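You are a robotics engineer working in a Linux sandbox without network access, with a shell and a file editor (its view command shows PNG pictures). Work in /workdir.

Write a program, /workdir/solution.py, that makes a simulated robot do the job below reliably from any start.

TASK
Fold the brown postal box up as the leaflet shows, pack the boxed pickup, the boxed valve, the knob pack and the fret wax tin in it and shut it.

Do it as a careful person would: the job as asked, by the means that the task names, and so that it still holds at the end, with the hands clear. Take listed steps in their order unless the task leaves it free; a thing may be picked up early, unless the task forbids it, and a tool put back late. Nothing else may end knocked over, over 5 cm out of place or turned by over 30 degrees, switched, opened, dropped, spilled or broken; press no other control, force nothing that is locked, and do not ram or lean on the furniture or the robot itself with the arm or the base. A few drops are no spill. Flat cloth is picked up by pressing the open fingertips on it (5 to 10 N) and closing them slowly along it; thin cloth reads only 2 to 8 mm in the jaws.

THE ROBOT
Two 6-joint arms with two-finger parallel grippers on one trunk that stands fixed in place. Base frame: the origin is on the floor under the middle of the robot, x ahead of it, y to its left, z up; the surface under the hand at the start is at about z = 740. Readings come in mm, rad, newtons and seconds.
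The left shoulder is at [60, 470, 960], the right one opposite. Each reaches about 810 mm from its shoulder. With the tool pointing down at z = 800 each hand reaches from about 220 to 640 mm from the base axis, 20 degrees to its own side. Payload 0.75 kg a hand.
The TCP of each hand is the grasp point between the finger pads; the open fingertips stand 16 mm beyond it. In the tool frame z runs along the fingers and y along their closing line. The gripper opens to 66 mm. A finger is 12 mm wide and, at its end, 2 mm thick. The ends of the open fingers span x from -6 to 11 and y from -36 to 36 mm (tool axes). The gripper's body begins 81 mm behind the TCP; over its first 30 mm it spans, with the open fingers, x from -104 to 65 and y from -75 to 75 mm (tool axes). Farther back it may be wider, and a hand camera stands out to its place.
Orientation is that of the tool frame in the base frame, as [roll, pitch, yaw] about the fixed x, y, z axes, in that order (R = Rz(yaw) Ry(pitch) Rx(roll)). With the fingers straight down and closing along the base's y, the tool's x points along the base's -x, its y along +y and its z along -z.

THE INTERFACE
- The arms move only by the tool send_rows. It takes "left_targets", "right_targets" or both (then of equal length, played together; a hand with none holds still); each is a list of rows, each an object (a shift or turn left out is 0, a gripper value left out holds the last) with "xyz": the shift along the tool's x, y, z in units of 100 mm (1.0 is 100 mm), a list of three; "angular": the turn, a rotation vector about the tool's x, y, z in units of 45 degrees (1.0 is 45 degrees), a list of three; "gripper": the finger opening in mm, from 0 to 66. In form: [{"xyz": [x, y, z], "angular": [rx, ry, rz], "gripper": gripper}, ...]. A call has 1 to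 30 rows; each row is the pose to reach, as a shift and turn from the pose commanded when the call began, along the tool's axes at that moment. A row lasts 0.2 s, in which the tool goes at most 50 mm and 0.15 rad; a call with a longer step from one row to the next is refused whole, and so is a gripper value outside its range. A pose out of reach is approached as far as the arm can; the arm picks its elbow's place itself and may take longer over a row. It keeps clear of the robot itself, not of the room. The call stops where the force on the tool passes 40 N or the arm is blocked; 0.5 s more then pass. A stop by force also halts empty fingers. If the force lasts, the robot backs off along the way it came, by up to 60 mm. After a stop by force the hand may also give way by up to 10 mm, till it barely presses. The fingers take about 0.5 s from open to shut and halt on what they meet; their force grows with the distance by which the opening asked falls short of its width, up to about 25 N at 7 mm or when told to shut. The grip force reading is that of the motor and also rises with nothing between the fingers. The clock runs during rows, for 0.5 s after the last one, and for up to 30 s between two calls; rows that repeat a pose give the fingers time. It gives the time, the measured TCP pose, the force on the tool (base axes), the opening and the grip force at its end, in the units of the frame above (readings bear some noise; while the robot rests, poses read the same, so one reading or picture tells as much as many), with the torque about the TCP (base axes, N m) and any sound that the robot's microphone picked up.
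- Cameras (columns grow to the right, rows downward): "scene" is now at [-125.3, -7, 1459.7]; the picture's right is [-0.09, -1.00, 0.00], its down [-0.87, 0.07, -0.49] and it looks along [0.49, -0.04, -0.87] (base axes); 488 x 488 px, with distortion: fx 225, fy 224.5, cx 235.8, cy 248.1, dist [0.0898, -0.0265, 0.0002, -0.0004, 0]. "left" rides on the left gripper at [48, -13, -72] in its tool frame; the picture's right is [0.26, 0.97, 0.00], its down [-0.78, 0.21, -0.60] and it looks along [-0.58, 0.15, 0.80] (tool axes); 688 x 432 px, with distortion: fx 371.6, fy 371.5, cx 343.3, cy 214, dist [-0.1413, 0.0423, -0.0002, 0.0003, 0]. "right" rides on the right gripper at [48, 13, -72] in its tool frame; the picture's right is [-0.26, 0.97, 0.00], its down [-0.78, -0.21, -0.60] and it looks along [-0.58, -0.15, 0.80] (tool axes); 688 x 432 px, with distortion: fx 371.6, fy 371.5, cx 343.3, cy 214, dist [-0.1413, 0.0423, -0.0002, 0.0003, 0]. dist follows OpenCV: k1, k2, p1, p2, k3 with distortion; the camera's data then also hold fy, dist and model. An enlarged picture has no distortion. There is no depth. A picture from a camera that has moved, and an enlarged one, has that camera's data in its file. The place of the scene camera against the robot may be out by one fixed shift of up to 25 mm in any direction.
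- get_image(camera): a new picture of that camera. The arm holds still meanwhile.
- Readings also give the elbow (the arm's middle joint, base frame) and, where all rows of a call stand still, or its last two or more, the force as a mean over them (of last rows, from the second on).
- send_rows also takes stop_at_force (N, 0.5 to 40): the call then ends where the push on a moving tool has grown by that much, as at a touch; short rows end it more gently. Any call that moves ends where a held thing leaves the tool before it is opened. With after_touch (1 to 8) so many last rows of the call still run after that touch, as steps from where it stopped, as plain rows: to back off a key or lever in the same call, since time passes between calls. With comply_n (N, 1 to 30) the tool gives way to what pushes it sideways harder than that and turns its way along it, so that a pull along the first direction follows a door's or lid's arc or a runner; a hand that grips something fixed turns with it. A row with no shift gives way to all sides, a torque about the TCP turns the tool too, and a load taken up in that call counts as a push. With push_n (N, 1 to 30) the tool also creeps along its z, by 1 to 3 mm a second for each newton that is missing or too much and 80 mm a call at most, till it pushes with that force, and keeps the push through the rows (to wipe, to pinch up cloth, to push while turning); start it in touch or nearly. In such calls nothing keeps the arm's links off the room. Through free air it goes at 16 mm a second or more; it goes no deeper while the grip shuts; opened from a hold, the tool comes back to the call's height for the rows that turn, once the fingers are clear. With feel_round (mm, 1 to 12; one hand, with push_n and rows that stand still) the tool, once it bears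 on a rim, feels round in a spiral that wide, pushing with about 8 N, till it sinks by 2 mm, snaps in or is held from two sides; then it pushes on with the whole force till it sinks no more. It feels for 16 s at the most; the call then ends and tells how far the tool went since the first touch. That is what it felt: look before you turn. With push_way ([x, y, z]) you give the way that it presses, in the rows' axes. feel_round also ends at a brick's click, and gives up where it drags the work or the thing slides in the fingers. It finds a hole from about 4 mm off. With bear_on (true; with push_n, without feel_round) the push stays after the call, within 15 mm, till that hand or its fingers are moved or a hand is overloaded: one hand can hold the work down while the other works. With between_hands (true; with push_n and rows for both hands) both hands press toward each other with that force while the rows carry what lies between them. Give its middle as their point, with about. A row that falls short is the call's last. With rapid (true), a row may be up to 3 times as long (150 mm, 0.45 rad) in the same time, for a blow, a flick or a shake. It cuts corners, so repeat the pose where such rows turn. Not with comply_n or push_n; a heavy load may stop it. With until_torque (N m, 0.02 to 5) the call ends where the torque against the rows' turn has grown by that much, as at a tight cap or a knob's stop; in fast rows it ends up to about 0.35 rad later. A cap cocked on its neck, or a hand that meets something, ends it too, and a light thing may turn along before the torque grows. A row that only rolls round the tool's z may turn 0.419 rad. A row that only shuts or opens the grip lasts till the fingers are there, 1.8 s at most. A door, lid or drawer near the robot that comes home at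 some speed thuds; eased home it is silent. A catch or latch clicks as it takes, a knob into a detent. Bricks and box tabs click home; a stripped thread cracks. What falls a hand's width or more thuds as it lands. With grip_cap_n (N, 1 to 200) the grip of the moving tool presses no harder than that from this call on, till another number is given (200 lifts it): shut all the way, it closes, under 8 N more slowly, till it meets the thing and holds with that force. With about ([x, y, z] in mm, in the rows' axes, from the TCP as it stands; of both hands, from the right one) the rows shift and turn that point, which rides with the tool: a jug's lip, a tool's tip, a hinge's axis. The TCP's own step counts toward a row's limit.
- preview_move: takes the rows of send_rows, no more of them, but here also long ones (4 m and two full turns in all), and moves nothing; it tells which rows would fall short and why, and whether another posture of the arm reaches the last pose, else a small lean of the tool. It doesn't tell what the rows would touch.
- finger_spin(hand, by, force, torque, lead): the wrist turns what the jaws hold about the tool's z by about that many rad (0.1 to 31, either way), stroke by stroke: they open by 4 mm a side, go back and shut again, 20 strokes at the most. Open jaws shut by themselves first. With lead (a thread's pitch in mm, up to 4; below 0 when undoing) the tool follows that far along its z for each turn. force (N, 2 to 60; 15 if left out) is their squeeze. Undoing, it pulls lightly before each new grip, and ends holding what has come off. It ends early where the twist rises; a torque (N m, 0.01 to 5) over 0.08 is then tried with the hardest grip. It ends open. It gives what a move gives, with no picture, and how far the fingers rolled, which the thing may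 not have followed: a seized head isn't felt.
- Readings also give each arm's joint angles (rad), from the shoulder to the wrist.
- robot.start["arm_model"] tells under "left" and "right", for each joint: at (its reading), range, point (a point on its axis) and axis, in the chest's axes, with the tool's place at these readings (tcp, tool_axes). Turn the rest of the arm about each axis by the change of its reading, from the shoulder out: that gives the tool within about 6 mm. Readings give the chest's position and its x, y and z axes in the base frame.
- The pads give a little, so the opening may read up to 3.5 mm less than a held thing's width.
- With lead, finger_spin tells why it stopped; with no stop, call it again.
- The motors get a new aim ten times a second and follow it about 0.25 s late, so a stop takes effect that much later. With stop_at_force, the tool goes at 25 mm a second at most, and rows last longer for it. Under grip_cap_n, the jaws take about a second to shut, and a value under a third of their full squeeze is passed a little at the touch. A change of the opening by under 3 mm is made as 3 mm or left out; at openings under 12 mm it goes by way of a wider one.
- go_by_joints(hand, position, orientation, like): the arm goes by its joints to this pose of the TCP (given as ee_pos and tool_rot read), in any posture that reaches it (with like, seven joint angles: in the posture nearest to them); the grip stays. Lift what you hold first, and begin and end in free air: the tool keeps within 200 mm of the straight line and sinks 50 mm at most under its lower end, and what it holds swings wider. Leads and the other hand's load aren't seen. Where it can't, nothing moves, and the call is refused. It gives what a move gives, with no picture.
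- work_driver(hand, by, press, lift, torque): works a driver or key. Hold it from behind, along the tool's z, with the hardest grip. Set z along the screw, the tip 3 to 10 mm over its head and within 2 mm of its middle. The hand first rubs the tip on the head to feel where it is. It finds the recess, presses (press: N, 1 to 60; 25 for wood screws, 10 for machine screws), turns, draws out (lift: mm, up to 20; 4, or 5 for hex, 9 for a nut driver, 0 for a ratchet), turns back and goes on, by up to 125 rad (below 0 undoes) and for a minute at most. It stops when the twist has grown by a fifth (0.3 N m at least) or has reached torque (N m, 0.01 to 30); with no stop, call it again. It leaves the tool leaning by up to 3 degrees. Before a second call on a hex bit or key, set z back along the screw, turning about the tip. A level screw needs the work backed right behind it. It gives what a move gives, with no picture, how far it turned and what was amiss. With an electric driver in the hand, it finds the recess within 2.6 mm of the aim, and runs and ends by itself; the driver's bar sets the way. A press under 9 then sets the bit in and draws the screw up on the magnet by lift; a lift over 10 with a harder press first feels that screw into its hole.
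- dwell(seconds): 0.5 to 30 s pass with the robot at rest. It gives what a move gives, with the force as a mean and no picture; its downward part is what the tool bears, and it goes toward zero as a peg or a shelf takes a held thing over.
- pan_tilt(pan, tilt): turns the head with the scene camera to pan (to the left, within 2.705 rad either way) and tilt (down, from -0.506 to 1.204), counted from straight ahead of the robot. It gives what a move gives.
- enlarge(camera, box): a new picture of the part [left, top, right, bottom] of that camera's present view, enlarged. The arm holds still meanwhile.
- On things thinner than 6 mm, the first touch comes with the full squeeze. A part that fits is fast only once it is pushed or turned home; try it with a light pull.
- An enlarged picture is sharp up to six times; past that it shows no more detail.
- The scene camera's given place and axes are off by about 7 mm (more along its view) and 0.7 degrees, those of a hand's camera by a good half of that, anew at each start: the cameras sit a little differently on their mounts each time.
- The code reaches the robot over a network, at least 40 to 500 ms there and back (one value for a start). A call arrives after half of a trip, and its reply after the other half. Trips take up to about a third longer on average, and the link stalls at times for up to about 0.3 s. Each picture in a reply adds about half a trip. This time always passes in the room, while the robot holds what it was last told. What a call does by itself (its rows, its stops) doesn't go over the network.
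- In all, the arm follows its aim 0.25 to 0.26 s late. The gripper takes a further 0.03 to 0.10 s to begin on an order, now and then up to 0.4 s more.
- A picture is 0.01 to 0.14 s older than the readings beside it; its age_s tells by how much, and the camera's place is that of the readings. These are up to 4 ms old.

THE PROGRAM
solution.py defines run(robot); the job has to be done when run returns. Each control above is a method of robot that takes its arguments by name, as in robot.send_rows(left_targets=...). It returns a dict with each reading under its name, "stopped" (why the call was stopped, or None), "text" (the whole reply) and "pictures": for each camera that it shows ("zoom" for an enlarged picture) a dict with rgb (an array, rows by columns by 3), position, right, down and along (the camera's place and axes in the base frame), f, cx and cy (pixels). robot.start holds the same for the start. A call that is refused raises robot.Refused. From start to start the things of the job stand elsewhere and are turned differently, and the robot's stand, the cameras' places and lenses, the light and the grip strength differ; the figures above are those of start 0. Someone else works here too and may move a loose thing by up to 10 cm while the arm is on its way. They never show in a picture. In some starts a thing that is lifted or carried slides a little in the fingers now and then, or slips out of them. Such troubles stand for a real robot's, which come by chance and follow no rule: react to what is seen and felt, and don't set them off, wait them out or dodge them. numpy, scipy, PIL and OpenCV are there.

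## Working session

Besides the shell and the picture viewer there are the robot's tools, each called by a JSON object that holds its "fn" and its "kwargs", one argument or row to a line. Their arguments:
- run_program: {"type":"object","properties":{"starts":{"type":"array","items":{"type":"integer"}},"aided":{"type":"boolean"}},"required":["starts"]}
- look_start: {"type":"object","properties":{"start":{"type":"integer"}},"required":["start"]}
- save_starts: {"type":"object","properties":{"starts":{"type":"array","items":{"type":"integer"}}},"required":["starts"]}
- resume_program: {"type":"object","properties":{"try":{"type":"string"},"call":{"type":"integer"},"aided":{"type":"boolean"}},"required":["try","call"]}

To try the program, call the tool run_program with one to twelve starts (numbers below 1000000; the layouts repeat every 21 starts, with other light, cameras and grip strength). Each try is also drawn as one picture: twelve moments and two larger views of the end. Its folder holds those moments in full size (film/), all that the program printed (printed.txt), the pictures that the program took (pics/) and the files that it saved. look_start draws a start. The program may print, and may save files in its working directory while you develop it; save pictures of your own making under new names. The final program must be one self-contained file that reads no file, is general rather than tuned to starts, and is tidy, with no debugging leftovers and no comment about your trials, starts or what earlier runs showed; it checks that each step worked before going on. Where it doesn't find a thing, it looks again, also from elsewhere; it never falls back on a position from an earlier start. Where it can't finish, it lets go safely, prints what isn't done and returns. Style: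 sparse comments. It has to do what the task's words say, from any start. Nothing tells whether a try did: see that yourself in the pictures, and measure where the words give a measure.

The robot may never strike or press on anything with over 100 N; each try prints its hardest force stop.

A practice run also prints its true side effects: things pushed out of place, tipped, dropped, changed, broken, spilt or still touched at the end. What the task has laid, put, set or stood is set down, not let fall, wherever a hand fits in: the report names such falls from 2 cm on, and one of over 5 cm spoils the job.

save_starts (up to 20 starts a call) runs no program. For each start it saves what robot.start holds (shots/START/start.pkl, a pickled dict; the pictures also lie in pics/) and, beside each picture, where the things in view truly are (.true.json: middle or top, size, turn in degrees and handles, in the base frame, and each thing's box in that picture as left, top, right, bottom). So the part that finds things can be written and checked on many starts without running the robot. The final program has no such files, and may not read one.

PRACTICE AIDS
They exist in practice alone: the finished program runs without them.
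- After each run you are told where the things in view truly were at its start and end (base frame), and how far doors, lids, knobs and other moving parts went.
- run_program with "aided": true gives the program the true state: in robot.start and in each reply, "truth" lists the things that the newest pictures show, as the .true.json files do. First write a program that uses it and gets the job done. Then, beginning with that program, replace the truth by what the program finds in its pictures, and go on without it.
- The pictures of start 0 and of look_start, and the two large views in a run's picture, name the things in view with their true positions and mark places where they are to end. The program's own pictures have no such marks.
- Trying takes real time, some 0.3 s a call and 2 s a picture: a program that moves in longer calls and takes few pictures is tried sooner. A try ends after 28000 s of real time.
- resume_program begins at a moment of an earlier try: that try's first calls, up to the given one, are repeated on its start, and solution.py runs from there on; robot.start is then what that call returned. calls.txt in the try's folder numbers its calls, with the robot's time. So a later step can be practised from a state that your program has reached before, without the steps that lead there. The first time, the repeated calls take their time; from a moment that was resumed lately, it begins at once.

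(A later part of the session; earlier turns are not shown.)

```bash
        if np.linalg.norm(self.see_box().xy - box.xy) < 12:
            self.move({hand: [pose, pose.but(push=-6 * UP)] for hand, pose in starts.items()}, step=3, hold=1)
            ways = {hand: [] for hand in spots}
            for t in np.linspace(0.2, 1, 5):
                turned = box.but(yaw=box.yaw + (goal.yaw - box.yaw) * t)
                middle = box.p(0, 70, 0) * (1 - t) + goal.p(0, 70, 0) * t
                for hand, (x, y, z) in spots.items():
                    ways[hand].append(starts[hand].but(p=middle + turned.d(x, y - 70, z), push=-6 * UP))
            for hand, way in ways.items():
                way.append(way[-1].but(4 * unit(way[-1].p - starts[hand].p)))
            self.move(ways, step=8, hold=1)
            self.box = goal
        self.move({hand: self.rise(hand, 100) for hand in HANDS})
        for hand in HANDS:
            self.park(hand)

    def prepare(self):
        self.call('pan_tilt', pan=0, tilt=0.9)
        for hand in HANDS:
            self.arms[hand].calibrate(np.zeros(len(ARM_ERRORS)))
            self.anchor(hand, self.aside_pose(hand).p, DOWN)
            self.settle(hand)
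        self.scene, self.scene_errors = View(self.call('get_image', camera='scene')['pictures']['scene']), np.zeros(6)
        score, self.box = search(self.survey(), self.box.but(xy=(450, 0)), range(0, 360, 4), 400)
        if score < 0.9:
            raise Failed('the flat box is not seen')
        before, views = self.see_box(), {hand: [] for hand in HANDS}
        for hand, yaw in zip(HANDS, (0, np.pi)):
            frame = self.box.but(xy=(WORK_X, 0), yaw=yaw)
            for pose in CALIBRATION_POSES:
                self.transit({hand: Pose(frame.p(*pose[:3]), frame.tool(*pose[3:]), 66)}, hold=2)
                views[hand].append(self.look(hand))
            self.transit({hand: self.aside_pose(hand)})
        if np.linalg.norm(self.see_box().p(0, 200, 0) - before.p(0, 200, 0)) > 4:
            raise Failed('the box was moved during the calibration')
        self.box, share = calibrate(self, self.box, self.overlook(np.vstack(self.box.corners())), views)
        if share < 0.8:
            raise Failed('the pictures of the flat box do not agree')
        off_mat = (self.survey().flat() != MAT).astype(np.uint8)
        off_mat[(GRID[..., 0] < 600) & (abs(GRID[..., 1]) < 500)] = 0
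        self.headroom = distances(cv2.morphologyEx(off_mat, cv2.MORPH_OPEN, np.ones((40, 40), np.uint8)))


class Packer(Bench):
    """Finding, moving and packing the four things."""

    def find(self, view, name, within=900):
        item = self.items[name]
        score, item = search(view, item, range(0, 180, 10), within)
        score, item = search(view, item, (-5, 0, 5), 30)
        if score < 0.9:
            return None
        self.items[name] = fit([view], item, reaches=(6, 4, 3))[0]
        return self.items[name]

    def find_anywhere(self, name):
        view = self.survey()
        self.mat = view.flat() == MAT
        if self.find(view, name):
            return self.items[name]
        for hand, way in zip(HANDS, (1, -1)):
            for y in (400, 220, 20):
                self.swing(hand, grasp((360, way * y), 180, 0, 1, 66).but(230 * UP))
                if self.find(self.look(hand), name):
                    return self.items[name]
            self.aside(hand)
        raise Failed(f'the {name} is not seen')

    def strain(self, hand, pose):
        """How awkward a pose is: joints near their ends, the gripper near the robot's stand, the leaflet or a wall."""
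        q, miss = self.arms[hand].posture(pose)
        hull = pose.tcp + HULL @ pose.R.T
        stand = np.maximum(hull[:, 0] - 182, hull[:, 2] - 833).min()
        excess = (100 * (q[1] - 1.08), 100 * (0.55 - q[2]), 40 * (abs(q[5]) - 2.5), 40 * (0.35 - abs(q[4])), 30 - stand,
                  (25 - sample(self.headroom, cells(hull), 0).min()) / 3)
        return 10 * miss + np.maximum(excess, 0).sum() + abs(q[5]) / 2

    def plan_carry(self, hand, item, xy, bearing):
        """The strain, the grasp and the pose that sets the thing down, for the easiest way to carry it."""
        length, width, _ = item.size
        others = distances(raster([other.corners()[0] for other in self.items.values() if other.name != item.name]))
        ways = []
        for side in (1, -1):
            end = grasp(xy, bearing, GRASP_LEAN, side, 0)
            end_strain = self.strain(hand, end)
            for turn in range(0, 360, 180 if length > width + 5 else 30):
                start = grasp(item.xy, np.degrees(item.yaw) + turn, GRASP_LEAN, side, min(66, width + 20))
                room = sample(others, cells(start.p + np.outer((-1, 1), start.R[:, 1]) * (start.grip / 2 + 4)), 0).min()
                strain = self.strain(hand, start) + self.strain(hand, self.hover(start)) / 2 + end_strain
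                ways.append((strain + max(0, 14 - room) / 2, start, end))
        return min(ways, key=lambda way: way[0])

    @staticmethod
    def hover(pose):
        return pose.but(pose.R @ (20, 0, -60) + 40 * UP, grip=66)

    def nearer_hand(self, p):
        return 'left' if p[1] > 0 else 'right'

    def aim_at(self, hand, name, pose):
        """Look at a thing from over `pose`; true if it lies where it was thought to."""
        before = self.items[name]
        self.swing(hand, self.hover(pose))
        item = self.find(self.look(hand), name, 130)
        return item is not None and np.linalg.norm(item.xy - before.xy) < 25

    def slide(self, hand, name):
        """Draw a thing toward the shoulder with a fingertip."""
        item = self.items[name]
        way = unit(self.arms[hand].true.points[1, :2] - item.xy)
        pose = min((grasp(item.xy, bearing_of(way) + turn, 36, side, 0) for side in (1, -1) for turn in (-25, 0, 25)),
                   key=lambda pose: self.strain(hand, pose))
        if self.aim_at(hand, name, pose):
            pose = pose.but(p=self.items[name].p(0, 0, item.size[2] + 2))
            pressed = pose.but(push=-5 * UP)
            self.move({hand: pose.but(15 * UP)})
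            self.move({hand: [pose, pressed, pressed.but(np.r_[110 * way, 0])]}, step=6, hold=1)

    def carry(self, hand, name, goal, height):
        """Take a thing to the place and bearing that goal() gives; true if it was set down there."""
        if not self.aim_at(hand, name, self.plan_carry(hand, self.items[name], *goal())[1]):
            return False
        xy, bearing = goal()
        strain, start, end = self.plan_carry(hand, self.items[name], xy, bearing)
        if strain > 25 or np.linalg.norm(turn_between(self.pose(hand).R, start.R)) > 0.7:
            return False
        self.move({hand: start.but(-40 * start.R[:, 2])})
        self.move({hand: start}, step=10)
        start = start.but(grip=0)
        self.move({hand: start}, hold=4)
        self.move({hand: start.but(8 * UP)}, step=4)
        width = self.opening(hand)
        if width < 15:
            raise Failed(f'the {name} is not in the fingers')
        self.move({hand: start.but(height * UP)})
        self.transit({hand: end.but(height * UP)})
        if self.opening(hand) < 15:
            raise Failed(f'the {name} has slipped out')
        xy, bearing = goal()
        end = end.but(p=np.r_[xy, end.p[2] + 2])
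        self.move({hand: end.but(height * UP)})
        self.move({hand: [end.but(25 * UP), end]}, step=8, hold=1)
        end = end.but(grip=self.opening(hand) + 6)
        self.move({hand: end}, hold=2)
        self.move({hand: [end.but(-25 * end.R[:, 2]), end.but(50 * UP - 25 * end.R[:, 2])]}, step=12)
        self.items[name] = self.items[name].but(xy=xy, yaw=np.radians(bearing))
        return True

    def needed_room(self):
        """The part of the table that the box and the hands that fold it take up."""
        goal = self.work_place()
        flat = [np.vstack(replace(box, angles={}).corners()) for box in (self.box, goal)]
        strip = np.array([goal.p(x, y, 0) for x in (-25, 35) for y in (-275, 400)])
        return distances(raster([np.vstack(flat), strip])) < 25

    def parking(self, hand, item):
        shoulder = self.arms[hand].true.points[1, :2]
        own = distances(shadow(item, self.scene.camera[0])) < 12
        free = (self.mat | own | (raster(self.box.corners()) > 0)).astype(np.uint8)
        free = cv2.morphologyEx(free, cv2.MORPH_CLOSE, np.ones((5, 5), np.uint8))
        radius, reach = np.hypot(*item.size[:2]) / 2, np.linalg.norm(GRID[..., :2] - shoulder, axis=-1)
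        lack = (np.maximum(radius + 10 - distances(self.needed_room()), 0) + np.maximum(52 - distances(free == 0), 0)
                + np.maximum(abs(reach - 440) - 130, 0))
        xy = GRID[..., :2].reshape(-1, 2)[np.argmin(30 * lack + np.linalg.norm(GRID[..., :2] - item.xy, axis=-1))]
        return xy, bearing_of(shoulder - xy)

    def set_aside(self, name):
        """Move a thing to a free place within easy reach."""
        item = self.items[name]
        hand = self.nearer_hand(item.xy)
        place = self.parking(hand, item)
        if self.plan_carry(hand, item, *place)[0] > 20:
            self.slide(hand, name)
        else:
            self.carry(hand, name, lambda: place, 75 if self.box.angles else 40)

    def clear_way(self):
        names = [name for name in self.items if name not in self.packed]
        for _ in range(4 * TRIES):
            view = self.survey()
            self.mat = view.flat() == MAT
            self.see_box()
            items, room = [self.find(view, name) or self.find_anywhere(name) for name in names], self.needed_room()
            in_the_way = [item for item in items if (raster(item.corners()) & room).any()]
            if not in_the_way:
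                return
            self.set_aside(in_the_way[0].name)
        raise Failed('things are still in the way')

    def place_in_box(self, name):
        """Where a thing goes: the lid's hand, which has farther to reach, fills the nearer part."""
        places = {'right': ((48, 10), (4, 20), (-44, 35), (-43, -27)), 'left': ((-48, 10), (-4, 10), (44, -22), (43, 42))}
        return self.box.p(*places[self.box.hands[0]][list(self.items).index(name)], 0)[:2]

    def is_inside(self, item):
        x, y, _ = self.box.local(item.corners()[0]).T
        return abs(x).max() < 86 and y.min() > -62 and y.max() < 80

    def pack(self, name):
        for _ in range(TRIES):
            item = self.find_anywhere(name)
            hand = self.nearer_hand(item.xy)

            def goal():
                return self.place_in_box(name), bearing_of(self.box.d(0, 1 if hand == self.box.hands[1] else -1, 0))

            self.see_box()
            if self.is_inside(item):
                self.packed.append(name)
                return
            if self.plan_carry(hand, item, *goal())[0] > 20:
                self.set_aside(name)
            else:
                self.carry(hand, name, goal, 75)
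        raise Failed(f'the {name} is not in the box')

E
cat > p5_fold.py <<'E'

class Job(Packer):
    """The folds, in the leaflet's order."""

    def scoop(self, hand, crease, out, radius, tool, push, top):
        """Lift an edge that lies flat, `radius` from its crease, by pushing on it with the inside of an open finger."""
        other = self.pinned[0]
        pin, gap = self.pose(other), 60

        def ray(angle):
            return out * cosd(angle) + UP * sind(angle)

        start = one_finger(crease + (radius + 6) * out, tool(0), out, gap)
        self.reach(hand, start.but(8 * UP))
        for _ in range(6):
            start, edge = (start.but(p=crease + r * out) for r in (radius + 6, radius))
            firm = pin.but(push=-18 * UP)
            self.move({hand: [start, start.but(push=-4 * UP), edge.but(push=-4 * UP), edge.but(push=-push * out - 4 * UP)],
                       other: [pin, firm, firm, firm.but(push=firm.push + 0.8 * push * out)]}, step=3, hold=1)
            felt = crease + out * ((self.tip(hand) - crease) @ out - radius)
            self.move({hand: [start.but(p=felt + radius * ray(a), R=tool(max(0, a - 7)), push=2 * ray(a + 90) - push * ray(a))
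                              for a in (3, 6, 10, *np.linspace(15, top, 7))]}, step=5, turn=0.06)
            lifted, high = self.opening(hand) > gap + 0.6, self.pose(hand).slack()
            self.move({hand: [high.but(p=felt + (radius + 3) * ray(top)), high.but(p=felt + (radius + 9) * ray(top - 5)),
                              start.but(p=felt + (radius + 12) * ray(top - 18)), start.but(p=felt + (radius + 9) * ray(8))],
                       other: pin}, step=8, turn=0.06)
            if lifted:
                return
            if abs((felt - crease) @ out) < 8:
                crease = felt
        raise Failed('the edge slips off the finger')

    def fold_side(self, sx):
        front, back = self.box.hands
        crease, depth = ('side', sx), 22.3
        self.pin(back, -72 if sx > 0 else 58, 50)
        angle = self.inspect(front, crease, range(0, 100, 8)) if crease in self.box.angles else 0
        for _ in range(TRIES):
            self.box = box = self.box.but({crease: angle})
            out = box.d(sx, 0, 0)
            if angle < 12:
                self.scoop(front, box.p(sx * SIDE, 15, 0), out, 53, push=9, top=44,
                           tool=lambda a: box.tool(180, 24 + a / 5, 6 - 0.7 * a) if sx < 0 else box.tool(180, 44 - 0.3 * a, 0.7 * a - 3))
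                box = self.see_box({crease: 20})
            R = box.tool(180, 18, 8) if sx < 0 else box.tool(180, 40, -5)

            def at(x, z):
                return one_finger(box.p(sx * (SIDE + x), -45, z), R, out, 60)

            def behind(a):
                return at(42 * cosd(a) + 1.5 * sind(a), 1.5 + 42 * sind(a) - 1.5 * cosd(a))

            way = [at(61, 10)] + [at(53 * cosd(a), 53 * sind(a) - 9.5) for a in (15, 25, 35, 45, 55, 65)] if angle < 65 else [at(38, 42)]
            if angle >= 12:
                self.reach(front, way[0])
            self.move({front: way + [behind(a) for a in (80, 95, 110, 125, 137)]}, step=7, hold=1)
            over = 137
            for _ in range(6):
                over += np.clip(2 * (self.tip(front)[2] - TABLE - depth), -8, 10)
                self.move({front: behind(over)}, step=4, hold=12)
            self.box = box.but({crease: 87})
            self.move({front: [behind(a) for a in (145, 125, 105, 85)] + [at(45, 42)]}, step=12, hold=1)
            angle = self.inspect(front, crease, range(0, 100, 8))
            if angle > 84:
                return
            depth -= 1.2 * (angle > 65)
        raise Failed(f'a side stands at {angle:.0f} degrees')

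    def fold_ear(self, sx, sy):
        hand, other = self.box.hands[::-sy]
        crease, over = ('ear', sx, sy), 152 if sy < 0 else 148
        self.pin(other, 0, 58 if sy < 0 else -50)
        angle = self.inspect(hand, crease, range(0, 110, 10)) if crease in self.box.angles else 0
        for _ in range(TRIES):
            self.box = self.box.but({crease: angle})
            box = self.box.but({('side', sx): 85})
            out, R = box.d(sx, 0, 0), box.tool(90 - 90 * sy, 25 if sx < 0 else 38)

            def touch(a, r, z, gap, side, off=0):
                return one_finger(box.spot(crease, {crease: a}, sx * (SIDE + z), sy * (EAR + r), -off), R, side * out, gap)

            if angle < 32:
                way = [touch(-25, 42, 16, 52, 1, 6)] + [touch(a, 42, 16, 48, 1) for a in (-10, 5, 20, 40, 60, 80, 100)]
                self.reach(hand, way[0], 70)
                self.move({hand: way}, step=7, hold=1)
                self.move({hand: [touch(a, 42, 16, 48, 1) for a in (80, 60, 40)] + [touch(22, 46, 16, 56, 1)]}, step=12)
                self.box = self.box.but({crease: 48})
            way = [touch(a, 42, 18, 66, -1) for a in (40, 60, 80, 100, 120, 135, over)]
            wall = box.spot(('side', sx), {}, sx * (SIDE + 40), 0, 0)
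            self.reach(hand, touch(12, 46, 18, 60, -1), 62)
            self.move({hand: way + [touch(over, 42, 18, (wall - way[-1].p) @ out, -1)]}, step=7, hold=1)
            self.wait(15)
            self.box = self.box.but({crease: 88})
            self.move({hand: way[:1:-1] + [touch(70, 44, 20, 66, -1)]}, step=10)
            angle = self.inspect(hand, crease, range(0, 110, 10))
            if angle > 72:
                return
        raise Failed(f'an ear stands at {angle:.0f} degrees')

    def nudge_sides(self):
        """Creases have some play; leave both sides at the upright end of it."""
        front, back = self.box.hands
        self.pin(front, 0, -50)
        for sx in (1, -1):
            R = self.box.tool(0, 25 if sx < 0 else 38)
            way = [one_finger(self.box.p(sx * x, 30, 42), R, self.box.d(sx, 0, 0), 60) for x in (125, 106, 98, 112)]
            self.reach(back, way[0], 75)
            self.move({back: way[1:3]}, step=4, hold=1)
            self.move({back: way[3]})

    def crease_inner_wall(self):
        """Lift the front edge and break its creases between the fingers, so that it rolls when it is pushed."""
        front, back = self.box.hands
        self.pin(back, 0, 60)
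        box = self.box
        out = box.d(0, -1, 0)
        self.scoop(front, box.p(0, -138, 0), out, 55.4, lambda a: box.tool(-90, 5, min(a, 25) - 8), push=8, top=52)
        box = self.see_box({'front': 2, 'top': 10, 'inner': 10})

        def spot(wall, roll, r, z=0):
            return box.spot('inner', {'front': wall, 'top': roll / 2, 'inner': roll / 2}, 0, -ROLL - r, z)

        def held(wall, roll, gap=0, r=36):
            R = box.tool(-90, 8, wall + roll - 90)
            return Pose(spot(wall, roll, r, 0 if gap else CARD / 2), R, gap, (2, np.sign(R[:, 1] @ out) * gap / 2, 16))

        blade = one_finger(box.p(0, -200, 2), box.tool(-90, 0, -42), out, 60)
        self.move({front: [pose.but(p=box.p(0, -204, 14)) for pose in (self.pose(front), blade)]})
        self.move({front: [blade, blade.but(p=box.p(0, -186, 2))]}, step=5)
        lift = (3, 14, 47), (12, 18, 43), (25, 22, 42), (40, 28, 42), (55, 33, 42), (70, 36, 42), (82, 38, 42)
        self.move({front: [blade.but(p=spot(*stage)) for stage in lift] + [held(84, 31, 50, 42), held(84, 31, 14)]}, step=8)
        self.move({front: held(84, 31)}, hold=4)
        self.check_pinch(front)
        self.move({front: [held(60, 60), held(35, 95), held(8, 127)]}, step=6, hold=1)
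        self.wait(12)
        self.box = box.but({'front': 32, 'top': 8, 'inner': 62})
        self.move({front: [held(18, 100), held(28, 76)]}, step=8)
        self.move({front: self.pose(front).but(grip=30)}, hold=2)

    def check_pinch(self, hand):
        if not 0.7 < self.opening(hand) < 6:
            raise Failed('the card is not between the fingers')

    def roll_front(self):
        """Raise the front wall with one finger while the other rolls the inner wall over the ears."""
        front, back = self.box.hands
        box = self.see_box()
        inward = box.d(0, 1, 0)

        def under(wall):
            p = box.spot('front', {'front': wall}, 0, -FRONT - 50, 0)
            return one_finger(p, box.tool(-90, 0, -40), -inward, 66)

        def astride(wall, top, inner, tilt):
            p = box.spot('inner', {'front': wall, 'top': top, 'inner': inner}, 60, -177.4, 0)
            _, y, z = box.local(p)
            gap = ((y + FRONT) * sind(wall) + z * cosd(wall) + CARD / 2) / sind(wall + tilt)
            return one_finger(p, box.tool(-90, -9, -tilt), inward, gap)

        outside = one_finger(box.p(0, -148, 26), box.tool(-90, 0, -12), -inward, 66)
        self.move({front: [self.pose(front).but(grip=50), outside, under(18)]})
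        self.move({front: [under(a).but(box.d(a * 55 / 87, 0, 0)) for a in (35, 50, 62, 74, 82, 87)]}, step=7, hold=1)
        self.box = box.but({'front': 87})
        for stages in ([(87, 8, 62, 40), (87, 10, 82, 28)], [(87, 15, 105, 16)], [(87, 22, 122, 8)], [(88, 36, 126, 6)],
                       [(89, 55, 118, 6)]):
            self.move({front: [astride(*stage) for stage in stages]}, step=6, hold=1)
            if np.linalg.norm(self.tip(front) - self.pose(front).p) > 20:
                raise Failed('the inner wall is caught')
        self.box = box.but(TRAY)

    def seat_front(self):
        """Pinch the double wall and press on its top till the tabs click into the floor."""
        front, back = self.box.hands
        box = self.see_box()
        clamp = Pose(box.p(60, -78, 24), box.tool(-90, -9, -6), 6, (2, 0, 16))
        self.move({front: clamp}, hold=4)
        R = box.tool(-90, 0, 68)
        press = Pose(box.p(-47, -75, 58), R, 0, (2, -6.6 * np.sign(R[2, 1]), 6))
        self.heard.clear()
        self.move({back: self.rise(back, 73) + [press.but(box.d(0, 55, 50)), press.but(20 * UP)]})
        for force in (25, 28, 30):
            self.move({back: press.but(5 * UP)}, step=5, hold=1)
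            for part in (0.2, 0.5, 0.75, 1):
                self.move({back: press.but(-2 * UP, push=-part * force * UP)}, step=3, hold=2)
            self.move({back: [press, press.but(30 * UP)]}, hold=2)
            if self.heard.count('click') >= 2:
                break
        self.move({front: clamp.but(grip=40)}, hold=3)
        self.move({back: press.but(box.d(0, 80, 60))})
        self.park(back)
        if self.inspect(front, 'front', range(30, 95, 8)) < 84 or 'click' not in self.heard:
            raise Failed('the tabs have not clicked home')
        self.box, self.locked = self.box.but(TRAY), tuple(TRAY)

    def fold_front(self):
        self.crease_inner_wall()
        self.roll_front()
        self.seat_front()

    def see_lid(self, expected=None):
        return self.see_box(expected, {'back': range(0, 95, 5), 'lid': range(0, 30, 5), 'flap': range(0, 100, 10)})

    def raise_back(self):
        front, back = self.box.hands
        self.clear_way()
        self.pin(front, 0, -10, tilt=-20)
        box = self.box
        out = box.d(0, 1, 0)
        self.scoop(back, box.p(0, FLAP, 0), out, 44.6, lambda a: box.tool(-90, 5, 8 - min(a, 25)), push=7, top=52)
        box = self.see_box({'flap': 20})

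        def lift(wall, lid, r, tilt):
            p = box.spot('flap', {'back': wall, 'lid': lid, 'flap': 15}, 0, FLAP + r, 0)
            return one_finger(p, box.tool(-90, 0, tilt), out, 60)

        blade = one_finger(box.p(0, 338, 2), box.tool(-90, 0, 42), out, 60)
        self.move({back: [pose.but(p=box.p(0, 342, 14)) for pose in (self.pose(back), blade)]})
        self.move({back: [blade, blade.but(p=box.p(0, 320, 2))]}, step=5)
        self.move({back: [lift(*stage) for stage in ((2, 2, 27, 42), (8, 6, 20, 42), (20, 10, 12, 42), (35, 12, 5, 40),
                                                     (50, 13, 0, 36), (65, 14, 0, 30), (80, 15, 0, 24), (90, 17, 0, 20))]}, step=10)
        self.wait(8)
        self.move({back: [lift(75, 12, 0, 26), lift(55, 8, 0, 36), lift(38, 4, 10, 42)]}, step=15)
        self.move({back: self.pose(back).but(box.d(0, 55, 60))})
        if self.see_lid({'back': 43, 'lid': 5, 'flap': 12}).angles['back'] < 25:
            raise Failed('the back wall has not come up')

    def fold_wing(self, sx):
        """Take a wing's end between the fingers and roll it over, in the air."""
        front, back = self.box.hands
        self.pin(front, 0, -10, tilt=-20)
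        box, crease, slant = self.box, ('wing', sx), 17 if sx > 0 else 11
        rest, work, angle = box.angles['back'], 45 if sx > 0 else 42, box.angles.get(crease, 0)

        def held(wall, wing, gap=0, away=0, slant=slant):
            R, t = box.but({'back': wall, crease: wing}).placed()[crease]
            axes = tool_axes(R @ (-sx * sind(slant), -cosd(slant), 0), R @ (-cosd(slant), sx * sind(slant), 0))
            return pinch(R @ (sx * 128, 258 + away, CARD / 2) + t, axes, gap)

        self.move({back: [held(rest, angle, 56, 100, 0), held(rest, angle, 56, 40)]})
        self.move({back: held(rest, angle, 56)}, step=8)
        self.move({back: held(rest, angle)}, hold=4)
        self.box = box.but({crease: angle})
        self.check_pinch(back)
        self.move({back: [held(work, a) for a in np.linspace(angle, 147, 9)]}, step=8, turn=0.12, hold=1)
        self.wait(15)
        self.box = box.but({crease: 87})
        self.move({back: [held(work, a) for a in (130, 110, 92)] + [held(rest, 92)]}, step=8, turn=0.12)
        self.move({back: [held(rest, 92, 24, away) for away in (0, 0, 40, 100)]}, step=12)
        self.see_lid()

    def fold_flap(self):
        """Take the flap between the fingers and fold it while laying the lid back, which opens the box for packing."""
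        front, back = self.box.hands
        self.pin(front, 0, -10, tilt=-20)
        box = self.box
        now = np.array([box.angles[crease] for crease in ('back', 'lid', 'flap')])

        def held(angles, gap=0, r=36):
            p = box.spot('flap', dict(zip(('back', 'lid', 'flap'), angles)), -15, FLAP + r)
            return pinch(p, box.tool(-90, 0, 90 - sum(angles)), gap)

        self.move({back: held(now, 50, 75)})
        self.move({back: held(now, 50)}, step=8)
        self.move({back: held(now)}, hold=4)
        self.check_pinch(back)
        self.move({back: [held(angles) for angles in np.linspace(now, (0, 0, 131), 5)[1:]]}, step=10, hold=1)
        self.wait(15)
        self.box = box.but({'back': 0, 'lid': 0, 'flap': 78})
        self.move({back: [held((0, 0, a)) for a in (115, 98, 82)] + [held((0, 0, 82), 24, r) for r in (36, 36, 110)]}, step=10)
        self.inspect(back, 'flap', range(0, 120, 10), y=270)

    def shut(self):
        front, back = self.box.hands
        self.pin(front, -55, -78, z=56, tilt=-56, force=12)
        box, pin = self.box, self.pose(front)
        out, flap = box.d(0, 1, 0), box.angles['flap']

        def held(wall, gap=0, r=36):
            p = box.spot('flap', {'back': wall, 'lid': 0}, 0, FLAP + r)
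            return pinch(p, box.tool(-90, 0, 90 - flap - wall), gap)

        def push(wall, lid, r=138, tilt=45, off=0):
            return one_finger(box.spot('lid', {'back': wall, 'lid': lid}, 8, LID + r, -off), box.tool(-90, 0, tilt), out, 66)

        def tuck(y, z):
            return Pose(box.p(-45, y, z), pin.R, 0, (2, 2 * np.sign(pin.R[2, 1]), 16))

        self.reach(back, held(0, 40, 70))
        self.move({back: held(0, 40)}, step=8)
        self.move({back: held(0)}, hold=4)
        self.check_pinch(back)
        self.move({back: [held(wall) for wall in (12, 25, 37, 48)]}, step=12, hold=6)
        self.box = box.but({'back': 12})
        self.move({back: [held(34), held(18), held(18, 30), held(18, 30), held(18, 30, 80)]}, step=12)
        blade = push(0, 0, 195, off=-6)
        self.move({back: [blade.but(130 * UP), blade]})
        self.move({back: push(0, 0, 135, off=-6)}, step=8)
        self.box = box.but({'back': 91, 'lid': 56})
        self.move({back: [push(*stage) for stage in ((10, 0, 135), (25, 3, 135), (40, 5), (55, 7), (70, 10), (82, 13), (90, 18),
                                                     (91, 28), (91, 38), (91, 48), (91, 56))]}, step=10, hold=1)
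        self.move({front: [pin.slack(), pin.slack(box.d(0, -3, 4)), tuck(-105, 78)]}, step=8)
        self.pinned = None
        for lid, y, z in ((66, -92, 88), (67, -78, 86), (68, -66, 83), (73, -66, 74), (78, -68, 65)):
            self.move({front: tuck(y, z), back: push(91, lid, tilt=42)}, step=4, hold=1)
        self.move({front: [tuck(-85, 67), tuck(-130, 80)]}, step=8)
        self.move({back: push(91, 85, tilt=39)}, step=8, hold=1)
        self.box = box.but({'back': 89, 'lid': 92, 'flap': 88, ('wing', -1): 88, ('wing', 1): 88})
        for force in (3, 6):
            self.move({back: push(91, 90, tilt=39).but(push=-force * UP)}, step=3, hold=3)
        self.wait(15)
        self.move({back: [push(90, lid, tilt=39) for lid in (86, 78, 65)]}, step=4, hold=3)
        self.aside()
        self.wait(10)
        if self.see_box(doubts={'back': range(40, 95, 5), 'lid': range(20, 100, 5)}).angles['lid'] < 84:
            raise Failed('the lid has come up again')

    def steps(self):
        signs = (1, -1)
        return [('find the box and calibrate', self.prepare),
                ('make room', self.clear_way),
                *[('fold a side up', partial(self.fold_side, sx)) for sx in signs],
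                *[('fold an ear in', partial(self.fold_ear, -sx * sy, sy)) for sy in (-1, 1) for sx in signs],
                ('set the sides upright', self.nudge_sides),
                ('roll the front wall over', self.fold_front),
                ('raise the back wall', self.raise_back),
                *[('fold a wing in', partial(self.fold_wing, sx)) for sx in signs],
                ('fold the flap in', self.fold_flap),
                *[(f'pack the {name}', partial(self.pack, name)) for name in self.items],
                ('shut the lid', self.shut)]

    def attempt(self, name, step):
        for _ in range(TRIES):
            try:
                step()
                return True
            except Failed as trouble:
                print(f'{name}: {trouble}')
            try:
                self.withdraw()
            except Failed as trouble:
                print(f'drawing back: {trouble}')
        return False


def run(robot):
    job = Job(robot)
    steps = job.steps()
    for done, (name, step) in enumerate(steps):
        if not job.attempt(name, step):
            print('Not done:', ', '.join(name for name, _ in steps[done:]))
            return
    print('The box is folded, packed and shut.')
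E
sed -i 's/^from dataclasses import dataclass, field, replace/from dataclasses import dataclass, field, replace\nfrom functools import partial/' p1_arm.py
cat > ../dev/stubs.py <<'E'
def _prep(s):
    T=truth(s.robot.start); s.box=replace(true_box(T),angles={}); s.scene=View(s.robot.start['pictures']['scene'])
    for n in s.items:
        if n in T: s.items[n]=s.items[n].but(xy=T[n]['centre'][:2],yaw=np.radians(T[n]['yaw']))
        else: print('missing',n); s.items[n]=s.items[n].but(xy=(697,225),yaw=1.7)
    for h in HANDS: s.anchor(h,s.aside_pose(h).p,DOWN); s.settle(h)
    s.headroom=distances((GRID[...,0]>max(620,max(i.xy[0] for i in s.items.values() if abs(i.xy[1])<280 or i.xy[0]<500)+30))&(abs(GRID[...,1]+20)<230)|(GRID[...,1]<-600)|(GRID[...,1]>530))
class FV:
    def __init__(v,s): v.s=s
    def flat(v):
        m=(GRID[...,0]>290)&(GRID[...,0]<800)&(v.s.headroom>0)&(raster(v.s.box.corners()+[i.corners()[0] for i in v.s.items.values()])==0); return np.where(m,MAT,BROWN)
def _survey(s): s.aside(); return FV(s)
def _see(s,expected=None,doubts=None,hand=None):
    s.box=s.box.but({c:s.box.angles.get(c,0) for c in doubts or {}}).but(expected); return s.box
def _slide(s,hand,name,f=Job.slide):
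    f(s,hand,name); s.items[name]=s.items[name].but(xy=s.pose(hand).p[:2]); print('slid',name,s.items[name].xy)
def _carry(s,hand,name,goal,height,f=Job.carry):
    a=s.items[name].xy; c=s.plan_carry(hand,s.items[name],*goal())[0]; STATE['skip']=name; r=f(s,hand,name,goal,height); STATE['skip']=None; print('carry',name,a,s.items[name].xy,round(c,1),r); return r
def _drag(s,goal,f=Job.drag): f(s,goal); s.box=s.box.but(xy=s.box.xy+DRIFT*[1,np.sign(np.cos(s.box.yaw))])
DRIFT=np.array([float(x) for x in os.environ.get('DRIFT','0,0').split(',')])
Job.prepare=_prep; Job.survey=_survey; Job.see_box=_see; Job.find=lambda s,v,n,within=0:s.items[n]; Job.look=lambda s,h:None; Job.slide=_slide; Job.carry=_carry; Job.drag=_drag
Job.check_pinch=lambda s,h:None; Job.opening=lambda s,h:s.pose(h).grip+1 if s.pose(h).grip>1 else (s.items[STATE['skip']].size[1] if STATE.get('skip') else 2)
_m0=Rig.move
def _m1(s,*a,**k):
    STATE['box']=s.box; STATE['items']={n:i for n,i in s.items.items() if n!=STATE.get('skip')}; s.heard+=['click']*2; _m0(s,*a,**k)
Rig.move=_m1
_steps=Job.steps
if 'ONLY' in os.environ: Job.steps=lambda s:[x for i,x in enumerate(_steps(s)) if i in eval(os.environ['ONLY'])]
E
cd ../dev; sed -i "s/not in('<module>','attempt'): names.append/not in('<module>','attempt'):\n        if f.f_code.co_name[0]!='_': names.append/; s/f.f_lineno}'); f=f.f_back/f.f_lineno}')\n        f=f.f_back/" fake2.py; cat ../src/p[0-9]*.py > ../solution.py; time python3 fake2.py 0 2>&1 | cut -c1-210
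```

```text
   slide:912 < set_aside:969 < clear_way:983 | l.rail-PLATE:7 l.d405-PLATE:12 l.JUMP 0.30
   slide:913 < set_aside:969 < clear_way:983 | l.rail-PLATE:0 l.d405-PLATE:0 l.body-PLATE:21 l.cam-PLATE:22 l.fing-PLATE:0 l.fing-PACK:0
slid knob pack [201.4 338.8]
   swing:695 < aside:704 < clear_way:976 | l.d405-PLATE:0 l.fing-PLATE:0 l.rail-PLATE:0 l.JUMP 0.47
carry fret wax tin [428. 317.] [522. 368.] 3.8 True
   reach:692 < scoop:1026 < fold_side:1054 | r.REACH 1.20,0.72
   scoop:1030 < fold_side:1054 | r.REACH 1.22,0.71
   scoop:1033 < fold_side:1054 | r.REACH 1.19,0.77
   scoop:1036 < fold_side:1054 | r.REACH 1.21,0.69
   fold_side:1068 | r.fing-s+:-1 r.REACH 1.21,0.69
   fold_side:1074 | r.fing-s+:-1
   reach:692 < scoop:1026 < fold_side:1054 | r.rail-PLATE:24
   scoop:1030 < fold_side:1054 | r.rail-PLATE:23
   scoop:1036 < fold_side:1054 | r.rail-PLATE:22
   fold_side:1068 | r.fing-s-:-1 r.rail-PLATE:19
   fold_side:1074 | r.fing-s-:0
   fold_ear:1097 | r.fing-e+-:-1
   fold_ear:1098 | r.fing-e+-:0
   fold_ear:1103 | r.fing-s+:2 r.fing-e+-:-1
   fold_ear:1106 | r.fing-e+-:-1
   fold_ear:1097 | r.fing-e--:-1
   fold_ear:1098 | r.fing-e--:0
   fold_ear:1103 | r.fing-s-:2 r.fing-e--:-1
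   fold_ear:1106 | r.fing-e--:-1
   reach:691 < inspect:753 < fold_ear:1107 | r.fing-e--:3
   fold_ear:1097 | l.fing-e-+:-1
   fold_ear:1098 | l.fing-e-+:0
   fold_ear:1103 | l.fing-s-:2 l.fing-e-+:-1
   fold_ear:1106 | l.fing-e-+:-1
   reach:691 < inspect:753 < fold_ear:1107 | l.fing-e-+:3 l.JUMP 0.34
   fold_ear:1097 | l.fing-e++:-1
   fold_ear:1098 | l.fing-e++:0
   fold_ear:1103 | l.fing-s+:2 l.fing-e++:-1
   fold_ear:1106 | l.fing-e++:-1
   nudge_sides:1120 | l.fing-s+:-1
   nudge_sides:1120 | l.fing-s-:-1
   crease_inner_wall:1143 < fold_front:1208 | HANDS l.rail-r.rail:17 r.fing-inner:-1
   crease_inner_wall:1149 < fold_front:1208 | r.fing-inner:-1
   roll_front:1174 < fold_front:1209 | r.fing-inner:-1 r.fing-front:-1 r.fing-top:-1
   roll_front:1178 < fold_front:1209 | r.fing-front:-0 r.fing-inner:-1
   roll_front:1178 < fold_front:1209 | r.fing-front:0 r.fing-inner:-1
   roll_front:1178 < fold_front:1209 | r.fing-front:0 r.fing-inner:-1
   roll_front:1178 < fold_front:1209 | r.fing-front:-0 r.fing-inner:-1 r.fing-e+-:3
   roll_front:1178 < fold_front:1209 | r.fing-front:-0 r.fing-inner:-1 r.fing-e+-:2
   seat_front:1188 < fold_front:1210 | r.fing-front:-1 r.fing-top:-1 r.fing-inner:-1 r.fing-e+-:1
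   seat_front:1192 < fold_front:1210 | r.fing-front:-1 r.fing-top:-1 r.fing-inner:-1 r.fing-e+-:1
   seat_front:1194 < fold_front:1210 | HANDS l.d405-r.rail:19 l.rail-e-+:4 r.fing-front:-1 r.fing-top:-1 r.fing-inner:-1 r.fing-e+-:1
   seat_front:1196 < fold_front:1210 | l.rail-e-+:4 l.fing-front:1 l.fing-top:1 l.fing-inner:1 l.fing-e--:3 r.fing-front:-1 r.fing-top:-1 r.fing-inner:-1 r.fing-e+-:1 HANDS l.d405-r.rail:19
   seat_front:1196 < fold_front:1210 | l.rail-e-+:4 l.fing-front:1 l.fing-top:1 l.fing-inner:1 l.fing-e--:3 r.fing-front:-1 r.fing-top:-1 r.fing-inner:-1 r.fing-e+-:1
   seat_front:1196 < fold_front:1210 | l.rail-e-+:4 l.fing-front:1 l.fing-top:1 l.fing-inner:1 l.fing-e--:3 r.fing-front:-1 r.fing-top:-1 r.fing-inner:-1 r.fing-e+-:1
   seat_front:1196 < fold_front:1210 | l.rail-e-+:4 l.fing-front:1 l.fing-top:1 l.fing-inner:1 l.fing-e--:3 r.fing-front:-1 r.fing-top:-1 r.fing-inner:-1 r.fing-e+-:1
   seat_front:1197 < fold_front:1210 | r.fing-front:-1 r.fing-top:-1 r.fing-inner:-1 r.fing-e+-:1 HANDS l.d405-r.rail:20 l.rail-e-+:4 l.fing-front:1 l.fing-top:1 l.fing-inner:1 l.fing-e--:3
   raise_back:1231 | l.fing-flap:0
   fold_wing:1253 | l.fing-w+:-1
   fold_wing:1256 | l.rail-flap:3 l.fing-flap:-1 l.fing-w+:-1
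   fold_wing:1259 | l.fing-w+:-1 l.rail-flap:6 l.fing-flap:0
   fold_wing:1253 | l.fing-w-:-1
   fold_wing:1256 | l.fing-lid:-1 l.fing-flap:-1 l.fing-w-:-1
   fold_wing:1259 | l.fing-w-:-1 l.fing-flap:-1 l.fing-lid:1
   fold_flap:1276 | l.fing-flap:-1
   fold_flap:1278 | l.rail-lid:-1 l.rail-flap:-1 l.d405-lid:-1 l.d405-w+:-1 l.cam-lid:-1 l.d405-flap:-1 l.body-flap:7 l.cam-flap:-1 l.fing-lid:-0 l.fing-flap:-1
   fold_flap:1281 | l.fing-flap:-1
   carry:940 < pack:1010 | r.fing-s+:1
carry boxed pickup [ 492. -532.] [466. -18.] 1.7 True
   carry:940 < pack:1010 | r.fing-PICKUP:0
carry boxed valve [ 292. -380.] [422.  -8.] 1.2 True
   transit:277 < swing:696 < aim_at:899 | l.cam-PLATE:23 l.fing-PLATE:0
pack the knob pack: the left hand cannot reach [201. 339. 779.]
   withdraw:725 | l.fing-PLATE:0 l.cam-PLATE:23
   transit:277 < swing:696 < aim_at:899 | l.cam-PLATE:23 l.fing-PLATE:0
pack the knob pack: the left hand cannot reach [201. 339. 779.]
   withdraw:725 | l.fing-PLATE:0 l.cam-PLATE:23
   transit:277 < swing:696 < aim_at:899 | l.cam-PLATE:23 l.fing-PLATE:0
pack the knob pack: the left hand cannot reach [201. 339. 779.]
   withdraw:725 | l.fing-PLATE:0 l.cam-PLATE:23
   transit:277 < swing:696 < aim_at:899 | l.cam-PLATE:23 l.fing-PLATE:0
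pack the knob pack: the left hand cannot reach [201. 339. 779.]
   withdraw:725 | l.fing-PLATE:0 l.cam-PLATE:23
Not done: pack the knob pack, pack the fret wax tin, shut the lid
calls 278 rows 2591
real	0m12.586s
user	0m12.516s
sys	0m0.141s
```

```bash
cd /workdir; ls; ls src dev; wc -l src/*
```

```text
dev
keep
pics
runs
shots
solution.py
src
start0
dev:
RES.py
a10.py
a11.py
a12.py
a13.py
a3.py
a4.py
a5.py
a6.py
a7.py
a8.py
a9.py
aid.py
b.sh
c1.py
cal.pkl
cals.py
choose.py
choose2.py
clear.py
clear2.py
collect.py
core.py
e1.py
e2.py
e3.py
e4.py
e5.py
e6.py
e7.py
e8.py
f0.py
f1.py
f2.py
f3.py
f4.py
fake.py
fake2.py
g1.py
g2.py
geo.py
k1.py
kin.py
lib.py
lib0.py
mont.py
obs.pkl
outline.py
rect.py
res.py
rig2.py
stubs.py
t1.py
t2.py
t3.py
top.py

src:
dbg0.py
p1_arm.py
p2_things.py
p3_see.py
p4_job.py
p5_fold.py
   11 src/dbg0.py
  297 src/p1_arm.py
  127 src/p2_things.py
  193 src/p3_see.py
  395 src/p4_job.py
  352 src/p5_fold.py
 1375 total
```

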